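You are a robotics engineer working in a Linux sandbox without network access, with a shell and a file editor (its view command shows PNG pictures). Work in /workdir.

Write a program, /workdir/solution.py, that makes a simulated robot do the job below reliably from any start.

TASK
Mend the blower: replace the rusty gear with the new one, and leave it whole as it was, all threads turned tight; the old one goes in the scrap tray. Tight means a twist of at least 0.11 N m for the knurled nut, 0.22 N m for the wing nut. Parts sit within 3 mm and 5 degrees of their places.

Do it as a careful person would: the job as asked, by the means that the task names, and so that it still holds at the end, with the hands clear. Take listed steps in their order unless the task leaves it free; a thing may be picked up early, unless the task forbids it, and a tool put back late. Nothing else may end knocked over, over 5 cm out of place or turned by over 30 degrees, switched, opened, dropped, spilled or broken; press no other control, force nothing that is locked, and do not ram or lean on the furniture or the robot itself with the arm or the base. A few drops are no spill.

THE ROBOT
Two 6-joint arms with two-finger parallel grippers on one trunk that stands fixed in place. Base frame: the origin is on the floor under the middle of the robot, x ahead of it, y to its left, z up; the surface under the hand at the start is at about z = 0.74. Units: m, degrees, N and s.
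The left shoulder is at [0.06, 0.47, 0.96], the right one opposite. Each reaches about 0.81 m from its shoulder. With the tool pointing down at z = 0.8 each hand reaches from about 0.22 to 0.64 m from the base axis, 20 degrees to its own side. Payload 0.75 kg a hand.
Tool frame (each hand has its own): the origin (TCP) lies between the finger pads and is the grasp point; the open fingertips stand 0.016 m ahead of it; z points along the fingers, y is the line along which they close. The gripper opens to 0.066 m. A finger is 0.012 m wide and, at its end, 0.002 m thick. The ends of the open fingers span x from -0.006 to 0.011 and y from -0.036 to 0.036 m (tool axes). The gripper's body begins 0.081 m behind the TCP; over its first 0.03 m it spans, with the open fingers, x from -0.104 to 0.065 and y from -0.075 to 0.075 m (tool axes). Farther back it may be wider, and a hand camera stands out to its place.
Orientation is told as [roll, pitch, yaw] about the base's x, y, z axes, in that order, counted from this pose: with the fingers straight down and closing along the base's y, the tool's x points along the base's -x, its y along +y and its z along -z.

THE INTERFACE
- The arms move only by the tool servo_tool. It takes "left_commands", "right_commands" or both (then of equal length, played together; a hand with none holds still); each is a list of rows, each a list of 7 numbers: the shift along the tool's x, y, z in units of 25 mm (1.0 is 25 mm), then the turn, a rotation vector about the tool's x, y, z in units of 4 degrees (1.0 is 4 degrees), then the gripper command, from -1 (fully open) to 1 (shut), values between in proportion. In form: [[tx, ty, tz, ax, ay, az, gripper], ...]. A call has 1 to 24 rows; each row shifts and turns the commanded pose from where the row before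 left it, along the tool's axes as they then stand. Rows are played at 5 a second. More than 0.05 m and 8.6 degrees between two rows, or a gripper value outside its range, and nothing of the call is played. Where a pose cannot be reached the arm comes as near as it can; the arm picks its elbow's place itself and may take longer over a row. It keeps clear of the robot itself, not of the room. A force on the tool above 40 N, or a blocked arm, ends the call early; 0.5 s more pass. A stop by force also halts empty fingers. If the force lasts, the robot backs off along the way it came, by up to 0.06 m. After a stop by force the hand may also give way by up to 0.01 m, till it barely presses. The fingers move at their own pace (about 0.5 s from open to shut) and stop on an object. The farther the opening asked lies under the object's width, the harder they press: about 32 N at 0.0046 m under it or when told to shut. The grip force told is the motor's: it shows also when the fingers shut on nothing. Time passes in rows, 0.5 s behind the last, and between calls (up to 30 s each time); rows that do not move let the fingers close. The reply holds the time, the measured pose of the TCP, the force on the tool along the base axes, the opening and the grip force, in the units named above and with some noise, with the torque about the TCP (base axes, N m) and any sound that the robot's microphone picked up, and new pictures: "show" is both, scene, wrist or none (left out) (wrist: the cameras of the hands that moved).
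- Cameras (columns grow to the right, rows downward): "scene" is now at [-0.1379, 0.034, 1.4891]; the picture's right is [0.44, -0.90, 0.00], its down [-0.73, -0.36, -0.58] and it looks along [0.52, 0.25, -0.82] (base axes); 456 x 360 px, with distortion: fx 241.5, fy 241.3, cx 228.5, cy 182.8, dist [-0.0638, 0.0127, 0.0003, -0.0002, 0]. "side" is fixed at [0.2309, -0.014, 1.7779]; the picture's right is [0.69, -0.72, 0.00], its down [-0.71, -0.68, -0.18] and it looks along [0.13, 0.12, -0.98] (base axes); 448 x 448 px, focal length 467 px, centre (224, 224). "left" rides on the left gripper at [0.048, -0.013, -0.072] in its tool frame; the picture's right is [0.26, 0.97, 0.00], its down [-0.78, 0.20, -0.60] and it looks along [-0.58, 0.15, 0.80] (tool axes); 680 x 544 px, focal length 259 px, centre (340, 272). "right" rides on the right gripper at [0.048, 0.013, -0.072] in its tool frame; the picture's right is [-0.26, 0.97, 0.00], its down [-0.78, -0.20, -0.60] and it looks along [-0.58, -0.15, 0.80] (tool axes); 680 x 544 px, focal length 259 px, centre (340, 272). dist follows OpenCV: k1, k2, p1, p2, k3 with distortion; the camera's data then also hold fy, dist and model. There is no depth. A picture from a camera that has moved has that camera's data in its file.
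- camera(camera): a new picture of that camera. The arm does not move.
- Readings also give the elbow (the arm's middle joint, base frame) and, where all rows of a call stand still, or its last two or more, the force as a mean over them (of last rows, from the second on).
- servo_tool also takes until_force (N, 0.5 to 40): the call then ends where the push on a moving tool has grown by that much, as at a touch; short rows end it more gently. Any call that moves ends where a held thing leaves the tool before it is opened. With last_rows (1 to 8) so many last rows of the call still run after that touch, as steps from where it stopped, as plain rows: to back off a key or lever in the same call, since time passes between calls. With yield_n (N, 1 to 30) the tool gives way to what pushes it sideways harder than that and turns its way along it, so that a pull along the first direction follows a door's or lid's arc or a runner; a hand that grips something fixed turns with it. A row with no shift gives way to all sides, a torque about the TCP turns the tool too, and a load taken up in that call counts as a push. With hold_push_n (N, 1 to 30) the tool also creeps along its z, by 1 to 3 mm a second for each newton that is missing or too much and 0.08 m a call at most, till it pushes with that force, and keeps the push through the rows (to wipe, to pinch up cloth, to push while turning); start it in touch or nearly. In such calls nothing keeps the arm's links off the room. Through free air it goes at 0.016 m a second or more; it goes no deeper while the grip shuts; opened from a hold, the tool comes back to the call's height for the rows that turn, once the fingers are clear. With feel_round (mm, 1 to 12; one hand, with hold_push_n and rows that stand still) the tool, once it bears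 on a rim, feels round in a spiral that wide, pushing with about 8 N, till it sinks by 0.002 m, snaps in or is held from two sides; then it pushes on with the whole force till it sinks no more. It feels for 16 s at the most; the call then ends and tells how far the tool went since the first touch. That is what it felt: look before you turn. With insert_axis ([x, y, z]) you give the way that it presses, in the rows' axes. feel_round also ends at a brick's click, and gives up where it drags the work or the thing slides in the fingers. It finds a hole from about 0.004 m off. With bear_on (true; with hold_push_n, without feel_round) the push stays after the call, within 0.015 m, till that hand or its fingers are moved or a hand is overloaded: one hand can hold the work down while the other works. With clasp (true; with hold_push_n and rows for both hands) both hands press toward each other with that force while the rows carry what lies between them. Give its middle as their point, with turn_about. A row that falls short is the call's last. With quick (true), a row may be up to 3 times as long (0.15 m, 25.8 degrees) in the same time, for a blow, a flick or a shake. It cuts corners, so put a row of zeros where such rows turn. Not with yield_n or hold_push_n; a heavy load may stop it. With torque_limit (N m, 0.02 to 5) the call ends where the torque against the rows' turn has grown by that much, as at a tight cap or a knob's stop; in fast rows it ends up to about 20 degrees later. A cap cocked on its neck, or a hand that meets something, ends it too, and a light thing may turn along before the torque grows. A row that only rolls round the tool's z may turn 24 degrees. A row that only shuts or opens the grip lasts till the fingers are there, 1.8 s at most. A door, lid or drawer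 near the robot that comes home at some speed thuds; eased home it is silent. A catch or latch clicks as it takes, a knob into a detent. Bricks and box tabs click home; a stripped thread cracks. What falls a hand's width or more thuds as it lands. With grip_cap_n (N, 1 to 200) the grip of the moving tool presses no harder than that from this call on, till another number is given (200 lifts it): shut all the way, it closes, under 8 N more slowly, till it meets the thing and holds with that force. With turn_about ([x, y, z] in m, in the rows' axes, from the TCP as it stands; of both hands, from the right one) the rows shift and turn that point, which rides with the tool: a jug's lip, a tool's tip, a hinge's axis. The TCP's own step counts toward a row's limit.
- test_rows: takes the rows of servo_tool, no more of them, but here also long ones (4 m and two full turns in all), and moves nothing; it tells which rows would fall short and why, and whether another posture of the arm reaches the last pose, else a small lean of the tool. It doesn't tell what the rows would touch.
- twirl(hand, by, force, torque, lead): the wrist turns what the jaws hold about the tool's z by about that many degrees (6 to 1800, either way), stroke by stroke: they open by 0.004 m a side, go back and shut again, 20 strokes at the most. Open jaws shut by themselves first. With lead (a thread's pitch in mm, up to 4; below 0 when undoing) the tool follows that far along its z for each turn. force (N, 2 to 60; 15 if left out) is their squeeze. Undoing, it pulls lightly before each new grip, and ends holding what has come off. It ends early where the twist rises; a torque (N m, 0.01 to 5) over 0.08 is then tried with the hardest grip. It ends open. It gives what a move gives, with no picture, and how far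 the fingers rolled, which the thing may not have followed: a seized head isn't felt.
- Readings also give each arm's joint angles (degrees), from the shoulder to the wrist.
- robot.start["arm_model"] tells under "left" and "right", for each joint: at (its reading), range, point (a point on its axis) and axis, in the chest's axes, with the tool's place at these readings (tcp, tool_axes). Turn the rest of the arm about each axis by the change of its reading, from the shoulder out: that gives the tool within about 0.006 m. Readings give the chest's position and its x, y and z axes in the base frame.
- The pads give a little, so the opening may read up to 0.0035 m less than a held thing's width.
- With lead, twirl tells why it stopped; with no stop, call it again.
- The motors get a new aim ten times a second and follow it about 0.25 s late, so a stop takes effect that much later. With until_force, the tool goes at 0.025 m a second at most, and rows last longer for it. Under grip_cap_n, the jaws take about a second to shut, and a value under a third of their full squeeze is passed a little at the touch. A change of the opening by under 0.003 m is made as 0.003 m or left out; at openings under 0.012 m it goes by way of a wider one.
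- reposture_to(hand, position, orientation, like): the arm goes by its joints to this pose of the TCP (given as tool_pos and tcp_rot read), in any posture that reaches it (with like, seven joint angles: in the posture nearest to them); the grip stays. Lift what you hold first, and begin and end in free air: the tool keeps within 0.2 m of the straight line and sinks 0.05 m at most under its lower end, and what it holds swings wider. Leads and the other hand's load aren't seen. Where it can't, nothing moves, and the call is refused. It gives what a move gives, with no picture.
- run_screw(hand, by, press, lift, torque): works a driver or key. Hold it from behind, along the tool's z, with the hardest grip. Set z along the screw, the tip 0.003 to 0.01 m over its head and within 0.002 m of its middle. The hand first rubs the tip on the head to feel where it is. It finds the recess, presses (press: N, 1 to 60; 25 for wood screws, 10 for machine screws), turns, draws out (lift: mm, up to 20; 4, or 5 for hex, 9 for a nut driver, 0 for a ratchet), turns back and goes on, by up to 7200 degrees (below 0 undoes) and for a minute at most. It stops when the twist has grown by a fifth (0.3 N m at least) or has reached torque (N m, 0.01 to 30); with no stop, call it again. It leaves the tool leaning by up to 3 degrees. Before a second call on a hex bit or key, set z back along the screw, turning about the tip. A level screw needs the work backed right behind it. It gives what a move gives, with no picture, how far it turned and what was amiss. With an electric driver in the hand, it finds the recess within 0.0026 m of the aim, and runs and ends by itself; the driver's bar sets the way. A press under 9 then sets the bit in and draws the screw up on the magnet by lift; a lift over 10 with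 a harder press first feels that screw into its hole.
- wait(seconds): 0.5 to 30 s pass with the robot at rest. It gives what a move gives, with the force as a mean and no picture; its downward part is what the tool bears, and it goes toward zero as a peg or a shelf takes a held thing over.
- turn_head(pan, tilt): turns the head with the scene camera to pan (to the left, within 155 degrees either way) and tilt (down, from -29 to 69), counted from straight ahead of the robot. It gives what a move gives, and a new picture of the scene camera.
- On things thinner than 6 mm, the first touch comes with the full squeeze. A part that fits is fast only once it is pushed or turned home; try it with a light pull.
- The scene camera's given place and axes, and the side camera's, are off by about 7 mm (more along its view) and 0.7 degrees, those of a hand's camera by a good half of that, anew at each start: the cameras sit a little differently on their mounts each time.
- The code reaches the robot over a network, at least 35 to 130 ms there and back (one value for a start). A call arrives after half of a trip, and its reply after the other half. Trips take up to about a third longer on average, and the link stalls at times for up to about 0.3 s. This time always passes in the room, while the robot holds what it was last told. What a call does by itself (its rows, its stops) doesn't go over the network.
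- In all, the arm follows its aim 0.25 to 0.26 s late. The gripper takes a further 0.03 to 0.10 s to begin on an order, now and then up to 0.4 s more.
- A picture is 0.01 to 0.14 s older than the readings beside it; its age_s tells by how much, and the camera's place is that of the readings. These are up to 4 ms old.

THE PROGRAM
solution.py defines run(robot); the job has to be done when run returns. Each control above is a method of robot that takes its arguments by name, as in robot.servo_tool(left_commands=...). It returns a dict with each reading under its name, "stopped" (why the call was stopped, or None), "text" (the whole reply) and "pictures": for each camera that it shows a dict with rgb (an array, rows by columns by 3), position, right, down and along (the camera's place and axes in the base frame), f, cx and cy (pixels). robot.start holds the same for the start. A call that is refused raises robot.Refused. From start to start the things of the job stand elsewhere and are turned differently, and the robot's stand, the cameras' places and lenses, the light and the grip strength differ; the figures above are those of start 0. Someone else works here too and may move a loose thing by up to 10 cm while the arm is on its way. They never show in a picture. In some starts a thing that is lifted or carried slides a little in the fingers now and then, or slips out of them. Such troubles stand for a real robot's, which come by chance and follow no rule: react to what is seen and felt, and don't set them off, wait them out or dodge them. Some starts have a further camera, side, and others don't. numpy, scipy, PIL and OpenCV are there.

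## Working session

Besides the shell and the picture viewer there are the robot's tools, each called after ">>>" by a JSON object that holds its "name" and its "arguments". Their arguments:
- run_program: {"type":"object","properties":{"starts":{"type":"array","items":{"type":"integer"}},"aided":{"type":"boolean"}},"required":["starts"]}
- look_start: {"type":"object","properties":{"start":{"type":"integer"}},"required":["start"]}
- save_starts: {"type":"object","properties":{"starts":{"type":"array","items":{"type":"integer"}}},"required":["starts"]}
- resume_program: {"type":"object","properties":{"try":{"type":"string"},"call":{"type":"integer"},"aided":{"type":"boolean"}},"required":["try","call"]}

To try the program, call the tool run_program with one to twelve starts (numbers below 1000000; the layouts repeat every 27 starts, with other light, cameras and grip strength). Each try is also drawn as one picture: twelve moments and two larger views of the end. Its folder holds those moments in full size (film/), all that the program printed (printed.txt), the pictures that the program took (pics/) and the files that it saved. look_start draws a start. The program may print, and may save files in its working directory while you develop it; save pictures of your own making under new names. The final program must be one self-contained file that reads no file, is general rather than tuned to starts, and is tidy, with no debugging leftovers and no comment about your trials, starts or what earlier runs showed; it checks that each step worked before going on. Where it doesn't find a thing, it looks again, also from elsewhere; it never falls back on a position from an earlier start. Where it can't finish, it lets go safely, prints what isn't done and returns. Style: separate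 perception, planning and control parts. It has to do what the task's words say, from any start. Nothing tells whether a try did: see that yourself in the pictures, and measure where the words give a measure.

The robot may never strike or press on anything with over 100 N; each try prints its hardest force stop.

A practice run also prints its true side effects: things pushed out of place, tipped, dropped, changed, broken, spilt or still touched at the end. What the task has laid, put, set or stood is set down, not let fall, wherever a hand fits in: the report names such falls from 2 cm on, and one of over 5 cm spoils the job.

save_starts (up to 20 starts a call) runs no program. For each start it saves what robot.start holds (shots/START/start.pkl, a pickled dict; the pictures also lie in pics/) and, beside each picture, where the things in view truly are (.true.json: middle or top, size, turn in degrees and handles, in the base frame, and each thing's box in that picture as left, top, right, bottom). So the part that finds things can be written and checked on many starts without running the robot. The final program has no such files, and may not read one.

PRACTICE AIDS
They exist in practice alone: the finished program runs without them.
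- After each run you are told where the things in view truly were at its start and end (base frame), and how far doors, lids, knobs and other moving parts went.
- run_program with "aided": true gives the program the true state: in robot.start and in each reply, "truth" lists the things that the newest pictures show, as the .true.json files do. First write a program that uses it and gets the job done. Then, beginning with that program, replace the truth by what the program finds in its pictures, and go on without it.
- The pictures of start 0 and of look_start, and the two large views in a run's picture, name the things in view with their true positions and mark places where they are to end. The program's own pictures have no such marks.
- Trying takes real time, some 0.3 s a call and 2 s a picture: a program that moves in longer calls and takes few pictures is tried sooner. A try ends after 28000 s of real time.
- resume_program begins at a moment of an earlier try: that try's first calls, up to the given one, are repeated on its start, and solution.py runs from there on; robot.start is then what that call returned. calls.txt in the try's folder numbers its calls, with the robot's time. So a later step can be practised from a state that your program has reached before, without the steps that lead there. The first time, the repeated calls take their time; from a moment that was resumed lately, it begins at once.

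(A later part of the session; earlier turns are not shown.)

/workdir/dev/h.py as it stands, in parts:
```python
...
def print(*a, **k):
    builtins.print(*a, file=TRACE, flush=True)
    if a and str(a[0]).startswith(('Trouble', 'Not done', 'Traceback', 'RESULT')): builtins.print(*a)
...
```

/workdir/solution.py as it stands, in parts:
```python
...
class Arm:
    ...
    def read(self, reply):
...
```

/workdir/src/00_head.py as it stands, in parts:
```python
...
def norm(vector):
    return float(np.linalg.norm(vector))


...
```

View /workdir/runs/072_start5404/film.png

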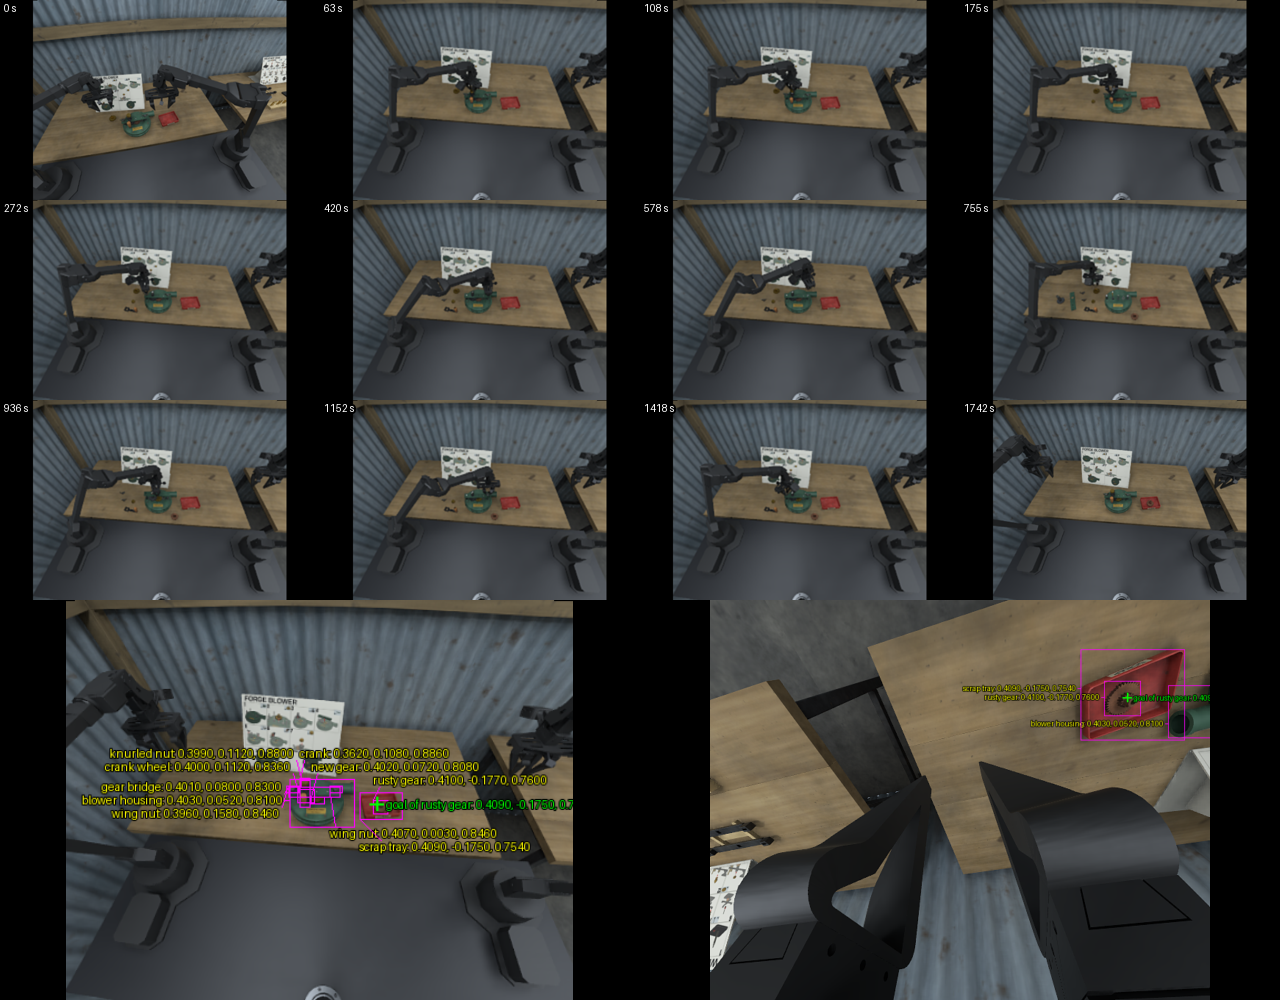

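```bash
cd /workdir; head -c 1200 runs/072_start5404/calls.txt; echo; awk '$0 ~ /./' runs/072_start5404/calls.txt | sed -n 1235,1315p | cut -c1-200; cat runs/072_start5404/printed.txt | tail -8; ls runs/072_start5404/pics | tail -30 | head -20; cat tools/sheet.py
```

```text
1 1.7 s reposture_to
2 3.7 s reposture_to
3 5.0 s turn_head
4 20.3 s servo_tool
5 20.4 s camera
6 24.3 s servo_tool
7 24.4 s camera
8 32.0 s servo_tool
9 32.1 s camera
10 35.9 s servo_tool
11 36.0 s camera
12 38.6 s servo_tool
13 38.8 s camera
14 40.8 s servo_tool
15 42.3 s servo_tool
16 42.4 s camera
17 43.7 s servo_tool
18 46.0 s servo_tool
19 46.1 s camera
20 47.4 s servo_tool
21 48.4 s servo_tool
22 49.2 s servo_tool
23 50.1 s servo_tool
24 50.9 s servo_tool
25 52.1 s servo_tool
26 52.9 s servo_tool
27 56.5 s servo_tool
28 57.8 s servo_tool
29 61.4 s servo_tool
30 61.5 s camera
31 62.9 s servo_tool
32 63.7 s servo_tool
33 67.3 s servo_tool
34 68.6 s servo_tool
35 72.2 s servo_tool
36 72.3 s camera
37 73.8 s servo_tool
38 74.6 s servo_tool
39 78.3 s servo_tool
40 79.5 s servo_tool
41 83.1 s servo_tool
42 83.2 s camera
43 85.1 s servo_tool
44 86.0 s servo_tool
45 89.7 s servo_tool
46 90.9 s servo_tool
47 94.5 s servo_tool
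48 94.6 s camera
49 96.5 s servo_tool
50 97.4 s servo_tool
51 101.0 s servo_tool
52 102.2 s servo_tool
53 105.8 s servo_tool
54 105.9 s camera
55 107.3 s servo_tool
56 108.2 s servo_tool
57 111.8 s servo_tool
58 113.0 s servo_tool
59 116.6 s servo_tool
60 116.7 
1235 1538.1 s servo_tool
1236 1538.9 s servo_tool
1237 1539.7 s servo_tool
1238 1540.5 s servo_tool
1239 1540.7 s camera
1240 1541.8 s servo_tool
1241 1542.7 s servo_tool
1242 1543.5 s servo_tool
1243 1544.3 s servo_tool
1244 1545.1 s servo_tool
1245 1545.9 s servo_tool
1246 1550.2 s servo_tool
1247 1551.0 s servo_tool
1248 1551.1 s camera
1249 1552.5 s servo_tool
1250 1553.5 s servo_tool
1251 1557.2 s servo_tool
1252 1557.3 s camera
1253 1558.7 s servo_tool
1254 1559.6 s servo_tool
1255 1564.8 s servo_tool
1256 1566.0 s servo_tool
1257 1569.6 s servo_tool
1258 1569.7 s camera
1259 1570.7 s servo_tool
1260 1571.5 s servo_tool
1261 1572.4 s servo_tool
1262 1573.2 s servo_tool
1263 1574.4 s servo_tool
1264 1575.2 s servo_tool
1265 1578.8 s servo_tool
1266 1580.0 s servo_tool
1267 1583.7 s servo_tool
1268 1583.8 s camera
1269 1585.7 s servo_tool
1270 1586.5 s servo_tool
1271 1590.6 s servo_tool
1272 1591.8 s servo_tool
1273 1595.4 s servo_tool
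1274 1595.5 s camera
1275 1596.9 s servo_tool
1276 1597.7 s servo_tool
1277 1601.7 s servo_tool
1278 1603.0 s servo_tool
1279 1606.7 s servo_tool
1280 1606.8 s camera
1281 1607.8 s servo_tool
1282 1608.6 s servo_tool
1283 1609.4 s servo_tool
1284 1610.2 s servo_tool
1285 1611.1 s servo_tool
1286 1611.9 s servo_tool
1287 1612.7 s servo_tool
1288 1613.5 s servo_tool
1289 1614.7 s servo_tool
1290 1615.5 s servo_tool
1291 1625.4 s servo_tool
1292 1629.8 s servo_tool
1293 1631.0 s servo_tool
1294 1634.6 s servo_tool
1295 1634.7 s camera
1296 1636.7 s servo_tool
1297 1637.5 s servo_tool
1298 1644.5 s servo_tool
1299 1645.3 s servo_tool
1300 1646.1 s servo_tool
1301 1646.9 s servo_tool
1302 1647.7 s servo_tool
1303 1648.9 s servo_tool
1304 1650.5 s servo_tool
1305 1650.7 s camera
1306 1652.1 s servo_tool
1307 1653.1 s servo_tool
1308 1653.2 s camera
1309 1654.9 s servo_tool
1310 1655.8 s reposture_to
1311 1660.6 s servo_tool
1312 1661.5 s reposture_to
1313 1662.6 s servo_tool
1314 1662.7 s camera
1315 1666.5 s servo_tool
Done: put on the gear bridge.
Done: put on the outer wing nut.
Done: put on the inner wing nut.
Done: put on the crank.
Done: put on the knurled nut.
Done: check the crank.
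Done: put the rusty gear in the scrap tray.
Done: clear the hands.
855_left.json
855_left.png
857_left.json
857_left.png
866_left.json
866_left.png
875_left.json
875_left.png
886_left.json
886_left.png
906_left.json
906_left.png
912_left.json
912_left.png
921_left.json
921_left.png
930_left.json
930_left.png
939_left.json
939_left.png
import sys, glob, os, cv2, numpy as np
run = glob.glob(f'/workdir/runs/{sys.argv[1]}')[0]; a, b = int(sys.argv[2]), int(sys.argv[3])
opt = dict(x.split('=') for x in sys.argv[4:]); cols = int(opt.get('cols', 3)); w = int(opt.get('w', 450)); crop = [int(v) for v in opt.get('crop', '0,0,680,544').split(',')]
files = sorted((int(os.path.basename(f).split('_')[0]), f) for f in glob.glob(run + '/pics/*.png'))
files = [(n, f) for n, f in files if a <= n <= b and ('only' not in opt or str(n) in opt['only'].split(','))]
tiles = []
for n, f in files:
    im = cv2.imread(f)[crop[1]:crop[3], crop[0]:crop[2]]; im = (255 * (im / 255) ** 0.75).astype(np.uint8)
    im = cv2.resize(im, (w, int(w * (crop[3] - crop[1]) / (crop[2] - crop[0]))), interpolation=cv2.INTER_CUBIC)
    cv2.putText(im, os.path.basename(f)[:-4], (4, 16), 0, 0.55, (0, 255, 255), 2); tiles.append(im)
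while len(tiles) % cols: tiles.append(tiles[0] * 0)
cv2.imwrite('/workdir/out/a.png', np.vstack([np.hstack(tiles[i:i + cols]) for i in range(0, len(tiles), cols)])); print([n for n, _ in files])
```

```bash
cd /workdir; cat > /tmp/ends.py <<'E'
import glob, os, cv2, numpy as np
tiles=[]
for run in sorted(glob.glob('/workdir/runs/072_*')):
    calls=[l.split() for l in open(run+'/calls.txt')]
    files=sorted((int(os.path.basename(f).split('_')[0]),f) for f in glob.glob(run+'/pics/*.png'))
    print(os.path.basename(run), len(calls), [os.path.basename(f)[:-4] for _,f in files[-22:]])
E
python /tmp/ends.py | cut -c1-330
python - <<'E'
import numpy as np
# start -> end (x, y, z, yaw) of the parts that have a place, copied from the run's report
D={
4071:dict(h=([.425,.1,-103],[.425,.1,-104]),gear=([.429,.119,.808],[.429,.119,.808]),wheel=([.439,.158,.836],[.439,.158,.836]),bridge=([.431,.127,.83,-103],[.432,.127,.83,-104]),crank=([.402,.167,.886,167],[.402,.167,.886,166])),
5400:dict(gear=([.456,.213,.808],[.455,.214,.808]),wheel=([.437,.249,.836],[.437,.249,.836]),bridge=([.452,.221,.83,-62],[.452,.221,.83,-62]),crank=([.404,.231,.886,-152],[.404,.231,.886,-151])),
5402:dict(gear=([.433,.115,.808],[.433,.115,.808]),wheel=([.433,.155,.836],[.434,.155,.836]),bridge=([.433,.123,.83,-91],[.433,.123,.83,-91]),crank=([.395,.156,.886,179],[.396,.156,.886,179])),
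5404:dict(gear=([.402,.072,.808],[.402,.072,.808]),wheel=([.399,.112,.836],[.4,.112,.836]),bridge=([.402,.08,.83,-86],[.401,.08,.83,-86]),crank=([.361,.11,.886,-176],[.362,.108,.886,-175])),
5406:dict(gear=([.37,.212,.808],[.371,.212,.808]),wheel=([.398,.241,.836],[.399,.24,.836]),bridge=([.376,.218,.83,-135],[.376,.218,.83,-134]),crank=([.371,.267,.886,135],[.372,.267,.886,134])),
5409:dict(gear=([.394,.106,.808],[.394,.106,.808]),wheel=([.407,.144,.836],[.408,.144,.836]),bridge=([.397,.114,.83,-109],[.397,.114,.83,-109]),crank=([.371,.157,.886,161],[.372,.156,.886,161])),
5411:dict(gear=([.404,.15,.808],[.404,.15,.808]),wheel=([.373,.175,.836],[.373,.175,.836]),bridge=([.397,.155,.83,-39],[.398,.155,.83,-39]),crank=([.349,.146,.886,-129],[.348,.147,.886,-132])),
5414:dict(gear=([.385,.111,.808],[.384,.111,.808]),wheel=([.397,.15,.836],[.397,.15,.836]),bridge=([.387,.119,.83,-108],[.387,.119,.83,-108]),crank=([.361,.161,.886,162],[.361,.16,.886,163])),
5417:dict(gear=([.397,.249,.808],[.397,.249,.808]),wheel=([.42,.282,.836],[.421,.282,.836]),bridge=([.402,.256,.83,-125],[.402,.256,.83,-125]),crank=([.389,.304,.886,145],[.39,.304,.886,144])),
5420:dict(gear=([.427,.108,.808],[.427,.108,.808]),wheel=([.402,.14,.836],[.402,.14,.836]),bridge=([.422,.114,.83,-52],[.423,.114,.83,-52]),crank=([.372,.116,.886,-142],[.373,.116,.886,-143])),
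5422:dict(gear=([.425,.072,.808],[.426,.072,.808]),wheel=([.44,.11,.836],[.44,.109,.836]),bridge=([.428,.08,.83,-111],[.429,.079,.83,-111]),crank=([.404,.123,.886,159],[.405,.123,.886,158])),
5424:dict(gear=([.415,.09,.808],[.415,.091,.808]),wheel=([.391,.124,.836],[.392,.124,.836]),bridge=([.41,.097,.83,-55],[.41,.097,.83,-55]),crank=([.36,.102,.886,-145],[.361,.102,.886,-145])),
}
for s,d in D.items():
    print(s,{k:(round(1000*float(np.linalg.norm(np.subtract(a[:3],b[:3]))),1),)+((b[3]-a[3],) if len(a)>3 else ()) for k,(a,b) in d.items() if k!='h'})
E
```

```text
072_start4071 1315 ['1253_left', '1263_left', '1270_left', '1288_left', '1299_left', '1313_left', '1316_left', '1322_right', '1324_right', '1326_right', '1328_right', '1330_right', '1334_right', '1340_right', '1345_right', '1353_right', '1358_right', '1363_right', '1365_right', '1373_right', '1375_right', '1376_right']
072_start5400 1559 ['1475_left', '1480_left', '1482_left', '1490_left', '1494_left', '1504_left', '1517_left', '1526_left', '1536_left', '1546_left', '1567_left', '1573_left', '1578_left', '1583_left', '1586_left', '1592_left', '1599_left', '1604_left', '1608_left', '1617_left', '1621_left', '1622_left']
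072_start5402 1325 ['1278_left', '1285_left', '1293_left', '1301_left', '1312_left', '1327_left', '1330_left', '1336_right', '1338_right', '1340_right', '1342_right', '1344_right', '1348_right', '1353_right', '1356_right', '1361_right', '1367_right', '1373_right', '1375_right', '1384_right', '1386_right', '1387_right']
072_start5404 1373 ['1321_left', '1332_left', '1338_left', '1344_left', '1359_left', '1369_left', '1372_left', '1379_right', '1381_right', '1383_right', '1385_right', '1387_right', '1391_right', '1396_right', '1401_right', '1407_right', '1417_right', '1422_right', '1424_right', '1432_right', '1434_right', '1435_right']
072_start5406 1352 ['1325_left', '1331_left', '1336_right', '1338_right', '1340_right', '1342_right', '1344_right', '1348_right', '1354_right', '1359_right', '1365_right', '1370_right', '1373_right', '1376_right', '1381_right', '1387_right', '1394_right', '1399_right', '1401_right', '1411_right', '1413_right', '1414_right']
072_start5409 1368 ['1310_left', '1325_left', '1333_left', '1343_left', '1354_left', '1368_left', '1371_left', '1377_right', '1379_right', '1381_right', '1383_right', '1386_right', '1391_right', '1396_right', '1401_right', '1407_right', '1412_right', '1417_right', '1419_right', '1427_right', '1429_right', '1430_right']
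072_start5411 1302 ['1248_left', '1257_left', '1263_left', '1279_left', '1288_left', '1299_left', '1305_left', '1310_right', '1312_right', '1314_right', '1316_right', '1318_right', '1322_right', '1328_right', '1333_right', '1339_right', '1345_right', '1350_right', '1352_right', '1361_right', '1363_right', '1364_right']
072_start5414 1455 ['1392_left', '1399_left', '1416_left', '1426_left', '1443_left', '1455_left', '1458_left', '1464_right', '1466_right', '1468_right', '1470_right', '1472_right', '1476_right', '1481_right', '1485_right', '1492_right', '1499_right', '1504_right', '1506_right', '1515_right', '1517_right', '1518_right']
072_start5417 1321 ['1257_left', '1263_left', '1275_left', '1287_left', '1301_left', '1314_left', '1320_left', '1325_right', '1327_right', '1329_right', '1331_right', '1333_right', '1337_right', '1342_right', '1345_right', '1351_right', '1357_right', '1362_right', '1366_right', '1378_right', '1382_right', '1383_right']
072_start5420 1420 ['1365_left', '1377_left', '1383_left', '1395_left', '1404_left', '1419_left', '1425_left', '1430_right', '1432_right', '1434_right', '1436_right', '1438_right', '1442_right', '1447_right', '1450_right', '1457_right', '1464_right', '1469_right', '1471_right', '1480_right', '1482_right', '1483_right']
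072_start5422 1346 ['1273_left', '1282_left', '1300_left', '1309_left', '1328_left', '1344_left', '1347_left', '1353_right', '1355_right', '1357_right', '1359_right', '1361_right', '1365_right', '1371_right', '1376_right', '1382_right', '1389_right', '1394_right', '1396_right', '1405_right', '1407_right', '1408_right']
072_start5424 1415 ['1361_left', '1375_left', '1381_left', '1387_left', '1400_left', '1412_left', '1418_left', '1424_right', '1426_right', '1428_right', '1430_right', '1432_right', '1436_right', '1441_right', '1446_right', '1452_right', '1457_right', '1462_right', '1464_right', '1474_right', '1476_right', '1477_right']
4071 {'gear': (0.0,), 'wheel': (0.0,), 'bridge': (1.0, -1), 'crank': (0.0, -1)}
5400 {'gear': (1.4,), 'wheel': (0.0,), 'bridge': (0.0, 0), 'crank': (0.0, 1)}
5402 {'gear': (0.0,), 'wheel': (1.0,), 'bridge': (0.0, 0), 'crank': (1.0, 0)}
5404 {'gear': (0.0,), 'wheel': (1.0,), 'bridge': (1.0, 0), 'crank': (2.2, 1)}
5406 {'gear': (1.0,), 'wheel': (1.4,), 'bridge': (0.0, 1), 'crank': (1.0, -1)}
5409 {'gear': (0.0,), 'wheel': (1.0,), 'bridge': (0.0, 0), 'crank': (1.4, 0)}
5411 {'gear': (0.0,), 'wheel': (0.0,), 'bridge': (1.0, 0), 'crank': (1.4, -3)}
5414 {'gear': (1.0,), 'wheel': (0.0,), 'bridge': (0.0, 0), 'crank': (1.0, 1)}
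5417 {'gear': (0.0,), 'wheel': (1.0,), 'bridge': (0.0, 0), 'crank': (1.0, -1)}
5420 {'gear': (0.0,), 'wheel': (0.0,), 'bridge': (1.0, 0), 'crank': (1.0, -1)}
5422 {'gear': (1.0,), 'wheel': (1.0,), 'bridge': (1.4, 0), 'crank': (1.0, -1)}
5424 {'gear': (1.0,), 'wheel': (1.0,), 'bridge': (0.0, 0), 'crank': (1.0, 0)}
```

```bash
cd /workdir; cat > /tmp/ends.py <<'E'
import glob, os, cv2, numpy as np
tiles=[]
for run in sorted(glob.glob('/workdir/runs/072_*')):
    files=sorted((int(os.path.basename(f).split('_')[0]),f) for f in glob.glob(run+'/pics/*.png'))
    rights=[i for i,(n,f) in enumerate(files) if 'right' in f and i>len(files)-25]
    f=files[rights[0]+1][1] if rights else [f for n,f in files if n==1573][0]
    im=cv2.imread(f); im=(255*(im/255)**0.75).astype(np.uint8)
    im=cv2.resize(im[30:330,150:550],(400,300),interpolation=cv2.INTER_CUBIC)
    cv2.putText(im,os.path.basename(run)[4:]+' '+os.path.basename(f)[:-4],(4,16),0,0.5,(0,255,255),2); tiles.append(im)
cv2.imwrite('/workdir/out/a.png',np.vstack([np.hstack(tiles[i:i+4]) for i in range(0,12,4)]))
E
python /tmp/ends.py; python -m pyflakes solution.py 2>&1 | head; grep -n -i -E "start [0-9]|trial|debug|TODO|earlier run|open\(|pickle|imwrite|truth" solution.py | head; grep -n "print(" solution.py; sed -n 1,112p solution.py
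```

```text
python3.13: No module named pyflakes
2107:            print(f'Trouble: {trouble}.')
2410:                print(f'Trouble: {trouble}.')
2426:            print(f'Done: {name}.')
2432:            print('Taking the blower apart again to get at a fallen part.')
2435:            print(f'Not done: {"; ".join(undone)}.')
"""Mend the forge blower: strip it down, swap the rusty gear for the new one and build it up again.

The head camera finds the blower roughly. A hand camera then fits models of the housing and the parts to its
pictures, which also shows where the soft arm truly is. Each step is checked by sight or feel, and is tried again
from whatever state a mishap has left.

Lengths are in millimetres and angles in degrees; a pose is a 4 x 4 matrix.
The parts of this file: geometry, shapes, perception, planning, control, and the job itself.
"""
import math
from collections import namedtuple
from functools import partial
from itertools import product

import cv2
import numpy as np
from scipy.ndimage import distance_transform_edt
from scipy.spatial import ConvexHull
from scipy.spatial.transform import Rotation


# ======================================================================================
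# Geometry
# ======================================================================================

UP = np.array([0.0, 0.0, 1.0])
TOOL_DOWN = np.diag([-1.0, 1.0, -1.0])


def pose(position=(0, 0, 0), rotation=None):
    out = np.eye(4)
    out[:3, 3] = position
    if rotation is not None:
        out[:3, :3] = rotation
    return out


def turn(vector):
    return Rotation.from_rotvec(np.asarray(vector, float), degrees=True).as_matrix()


def turn_vector(rotation):
    return Rotation.from_matrix(rotation[:3, :3]).as_rotvec(degrees=True)


def upright(x, y, z, yaw=0.0):
    return pose((x, y, z), turn((0, 0, yaw)))


def inverse(frame):
    return pose(-frame[:3, :3].T @ frame[:3, 3], frame[:3, :3].T)


def apply(frame, points):
    return np.asarray(points, float) @ frame[:3, :3].T + frame[:3, 3]


def nudged(frame, step):
    """The frame shifted by step[:3] and turned about its own origin by step[3:], in its parent's axes."""
    return pose(frame[:3, 3] + step[:3], turn(step[3:]) @ frame[:3, :3])


def difference(frame, reference):
    """The step that nudges the reference into the frame."""
    return np.r_[frame[:3, 3] - reference[:3, 3], turn_vector(frame[:3, :3] @ reference[:3, :3].T)]


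def yaw_of(frame):
    return math.degrees(math.atan2(frame[1, 0] - frame[0, 1], frame[0, 0] + frame[1, 1]))


def tool_at(position, heading):
    """The pose of a tool that points straight down."""
    return pose(position, turn((0, 0, heading)) @ TOOL_DOWN)


def heading_of(tool):
    return yaw_of(tool[:3, :3] @ TOOL_DOWN)


def raised(frame, height):
    return pose(frame[:3, 3] + UP * height, frame[:3, :3])


def tilt_of(frame):
    return math.degrees(math.acos(np.clip(frame[2, 2], -1, 1)))


def wrap(angle, period=360.0):
    return (angle + period / 2) % period - period / 2


def unit(vectors):
    vectors = np.asarray(vectors, float)
    return vectors / np.maximum(np.linalg.norm(vectors, axis=-1, keepdims=True), 1e-12)


def norm(vector):
    return float(np.linalg.norm(vector))


def ring(radius, count, centre=(0, 0), start=0.0):
    angles = np.radians(start + np.arange(count) * 360.0 / count)
    return np.c_[np.cos(angles), np.sin(angles)] * radius + centre


def rectangle(x0, x1, y0, y1):
    return np.array([[x0, y0], [x1, y0], [x1, y1], [x0, y1]], float)


def at_height(outline, z):
    return np.c_[outline, np.full(len(outline), float(z))]
```

View /workdir/out/a.png

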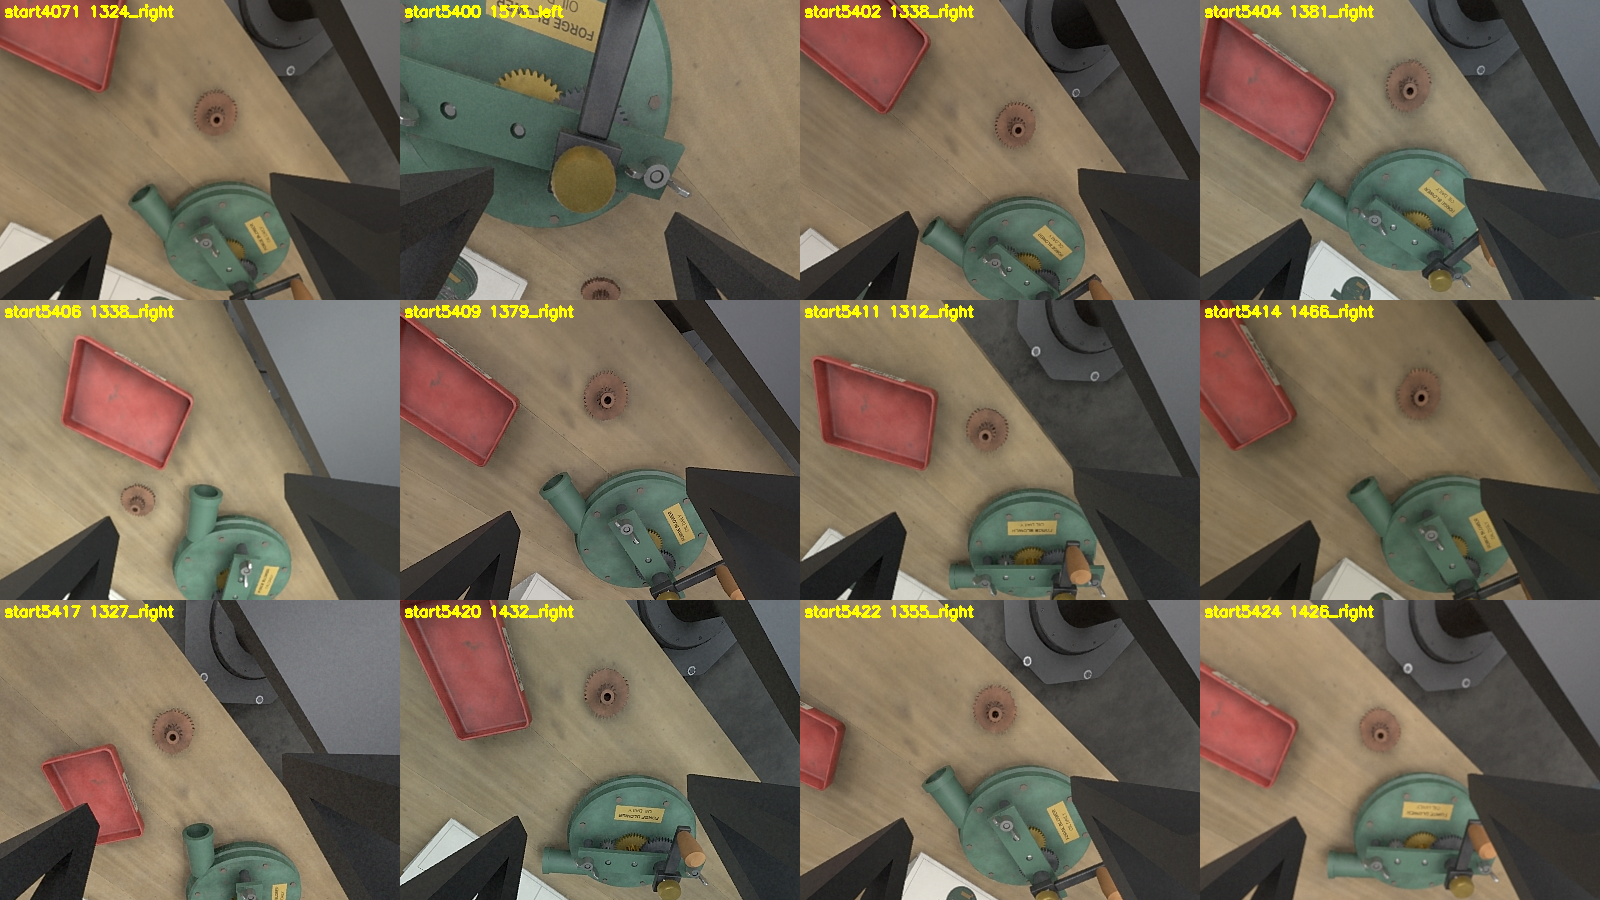

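```bash
cd /workdir; for r in runs/068_* runs/069_* runs/071_*; do if grep -q "Not done" $r/printed.txt; then echo "== $r"; grep -E "Trouble" $r/printed.txt | uniq -c | tail -4 | cut -c1-160; grep "Not done" $r/printed.txt | cut -c1-120; fi; done; echo; cmp solution.py runs/072_start5424/solution.py && echo same_as_tried
python - <<'E'
import ast,re,collections
s=open('/workdir/solution.py').read(); t=ast.parse(s)
words=collections.Counter(re.findall(r'[A-Za-z_]\w*',s))
names=[n.name for n in ast.walk(t) if isinstance(n,(ast.FunctionDef,ast.ClassDef))]
names+=[x.id for n in t.body if isinstance(n,ast.Assign) for x in ast.walk(n) if isinstance(x,ast.Name) and isinstance(x.ctx,ast.Store)]
names+=[(a.asname or a.name).split('.')[0] for n in t.body if isinstance(n,(ast.Import,ast.ImportFrom)) for a in n.names]
print('unused:',[n for n in names if words[n]<2 and not n.startswith('__')])
E
grep -n "^ *#" solution.py | grep -v "=====" | cut -c1-150
```

```text
== runs/068_start1000
      8 Trouble: the outer wing nut is not on its thread.
Not done: put on the outer wing nut; put on the inner wing nut; put on the crank; put on the knurled nut; check the cran
== runs/068_start1012
      1 Trouble: the gear bridge was not found.
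      3 Trouble: the gear bridge was not found again.
      1 Trouble: the gear bridge was not found.
      2 Trouble: the gear bridge was not found again.
Not done: take off the gear bridge; take off the crank wheel; take off the rusty gear; put on the new gear; put on the c
== runs/069_start2035
      8 Trouble: the blower was not found.
Not done: find the blower; take off the knurled nut; take off the crank; take off the inner wing nut; take off the outer
== runs/069_start2051
      2 Trouble: the left arm was stopped on its way.
      1 Trouble: the hand did not get down to the inner wing nut.
      1 Trouble: the inner wing nut is not where it was.
      2 Trouble: the hand did not get down to the inner wing nut.
Not done: put on the inner wing nut; put on the crank; put on the knurled nut; check the crank; put the rusty gear in th
== runs/071_start4071
      1 Trouble: the left arm was stopped on its way.
      1 Trouble: the knurled nut slipped out of the fingers.
     13 Trouble: the knurled nut lies where the fingers cannot take it.
Not done: take off the knurled nut; take off the crank; take off the inner wing nut; take off the outer wing nut; take o

same_as_tried
unused: []
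23:# Geometry
116:# Shapes
119:# How each material looks beside the wooden table top: the shift of its hue, as log(red / green) and
120:# log(blue / green), how far that may stray, and its least and greatest relative brightness.
246:# The blower's measures, in the frame of its housing: on the table under its middle, with x along its row of pins.
384:# Perception
496:# A fitted pose with its information, the share and the length of the edges that were found, and that share for holes alone.
814:# How high on a part's axis the tool's origin goes, the opening that holds it, and the opening to come with.
817:# A place at which a fallen part can be pinched: a point in it, the line along which the jaws close, and the opening.
1176:# Planning
1302:# The tool's pose for taking a tipped part, the point of the part that it pinches, and the opening to come with.
1404:# Control
2303:# The job
```

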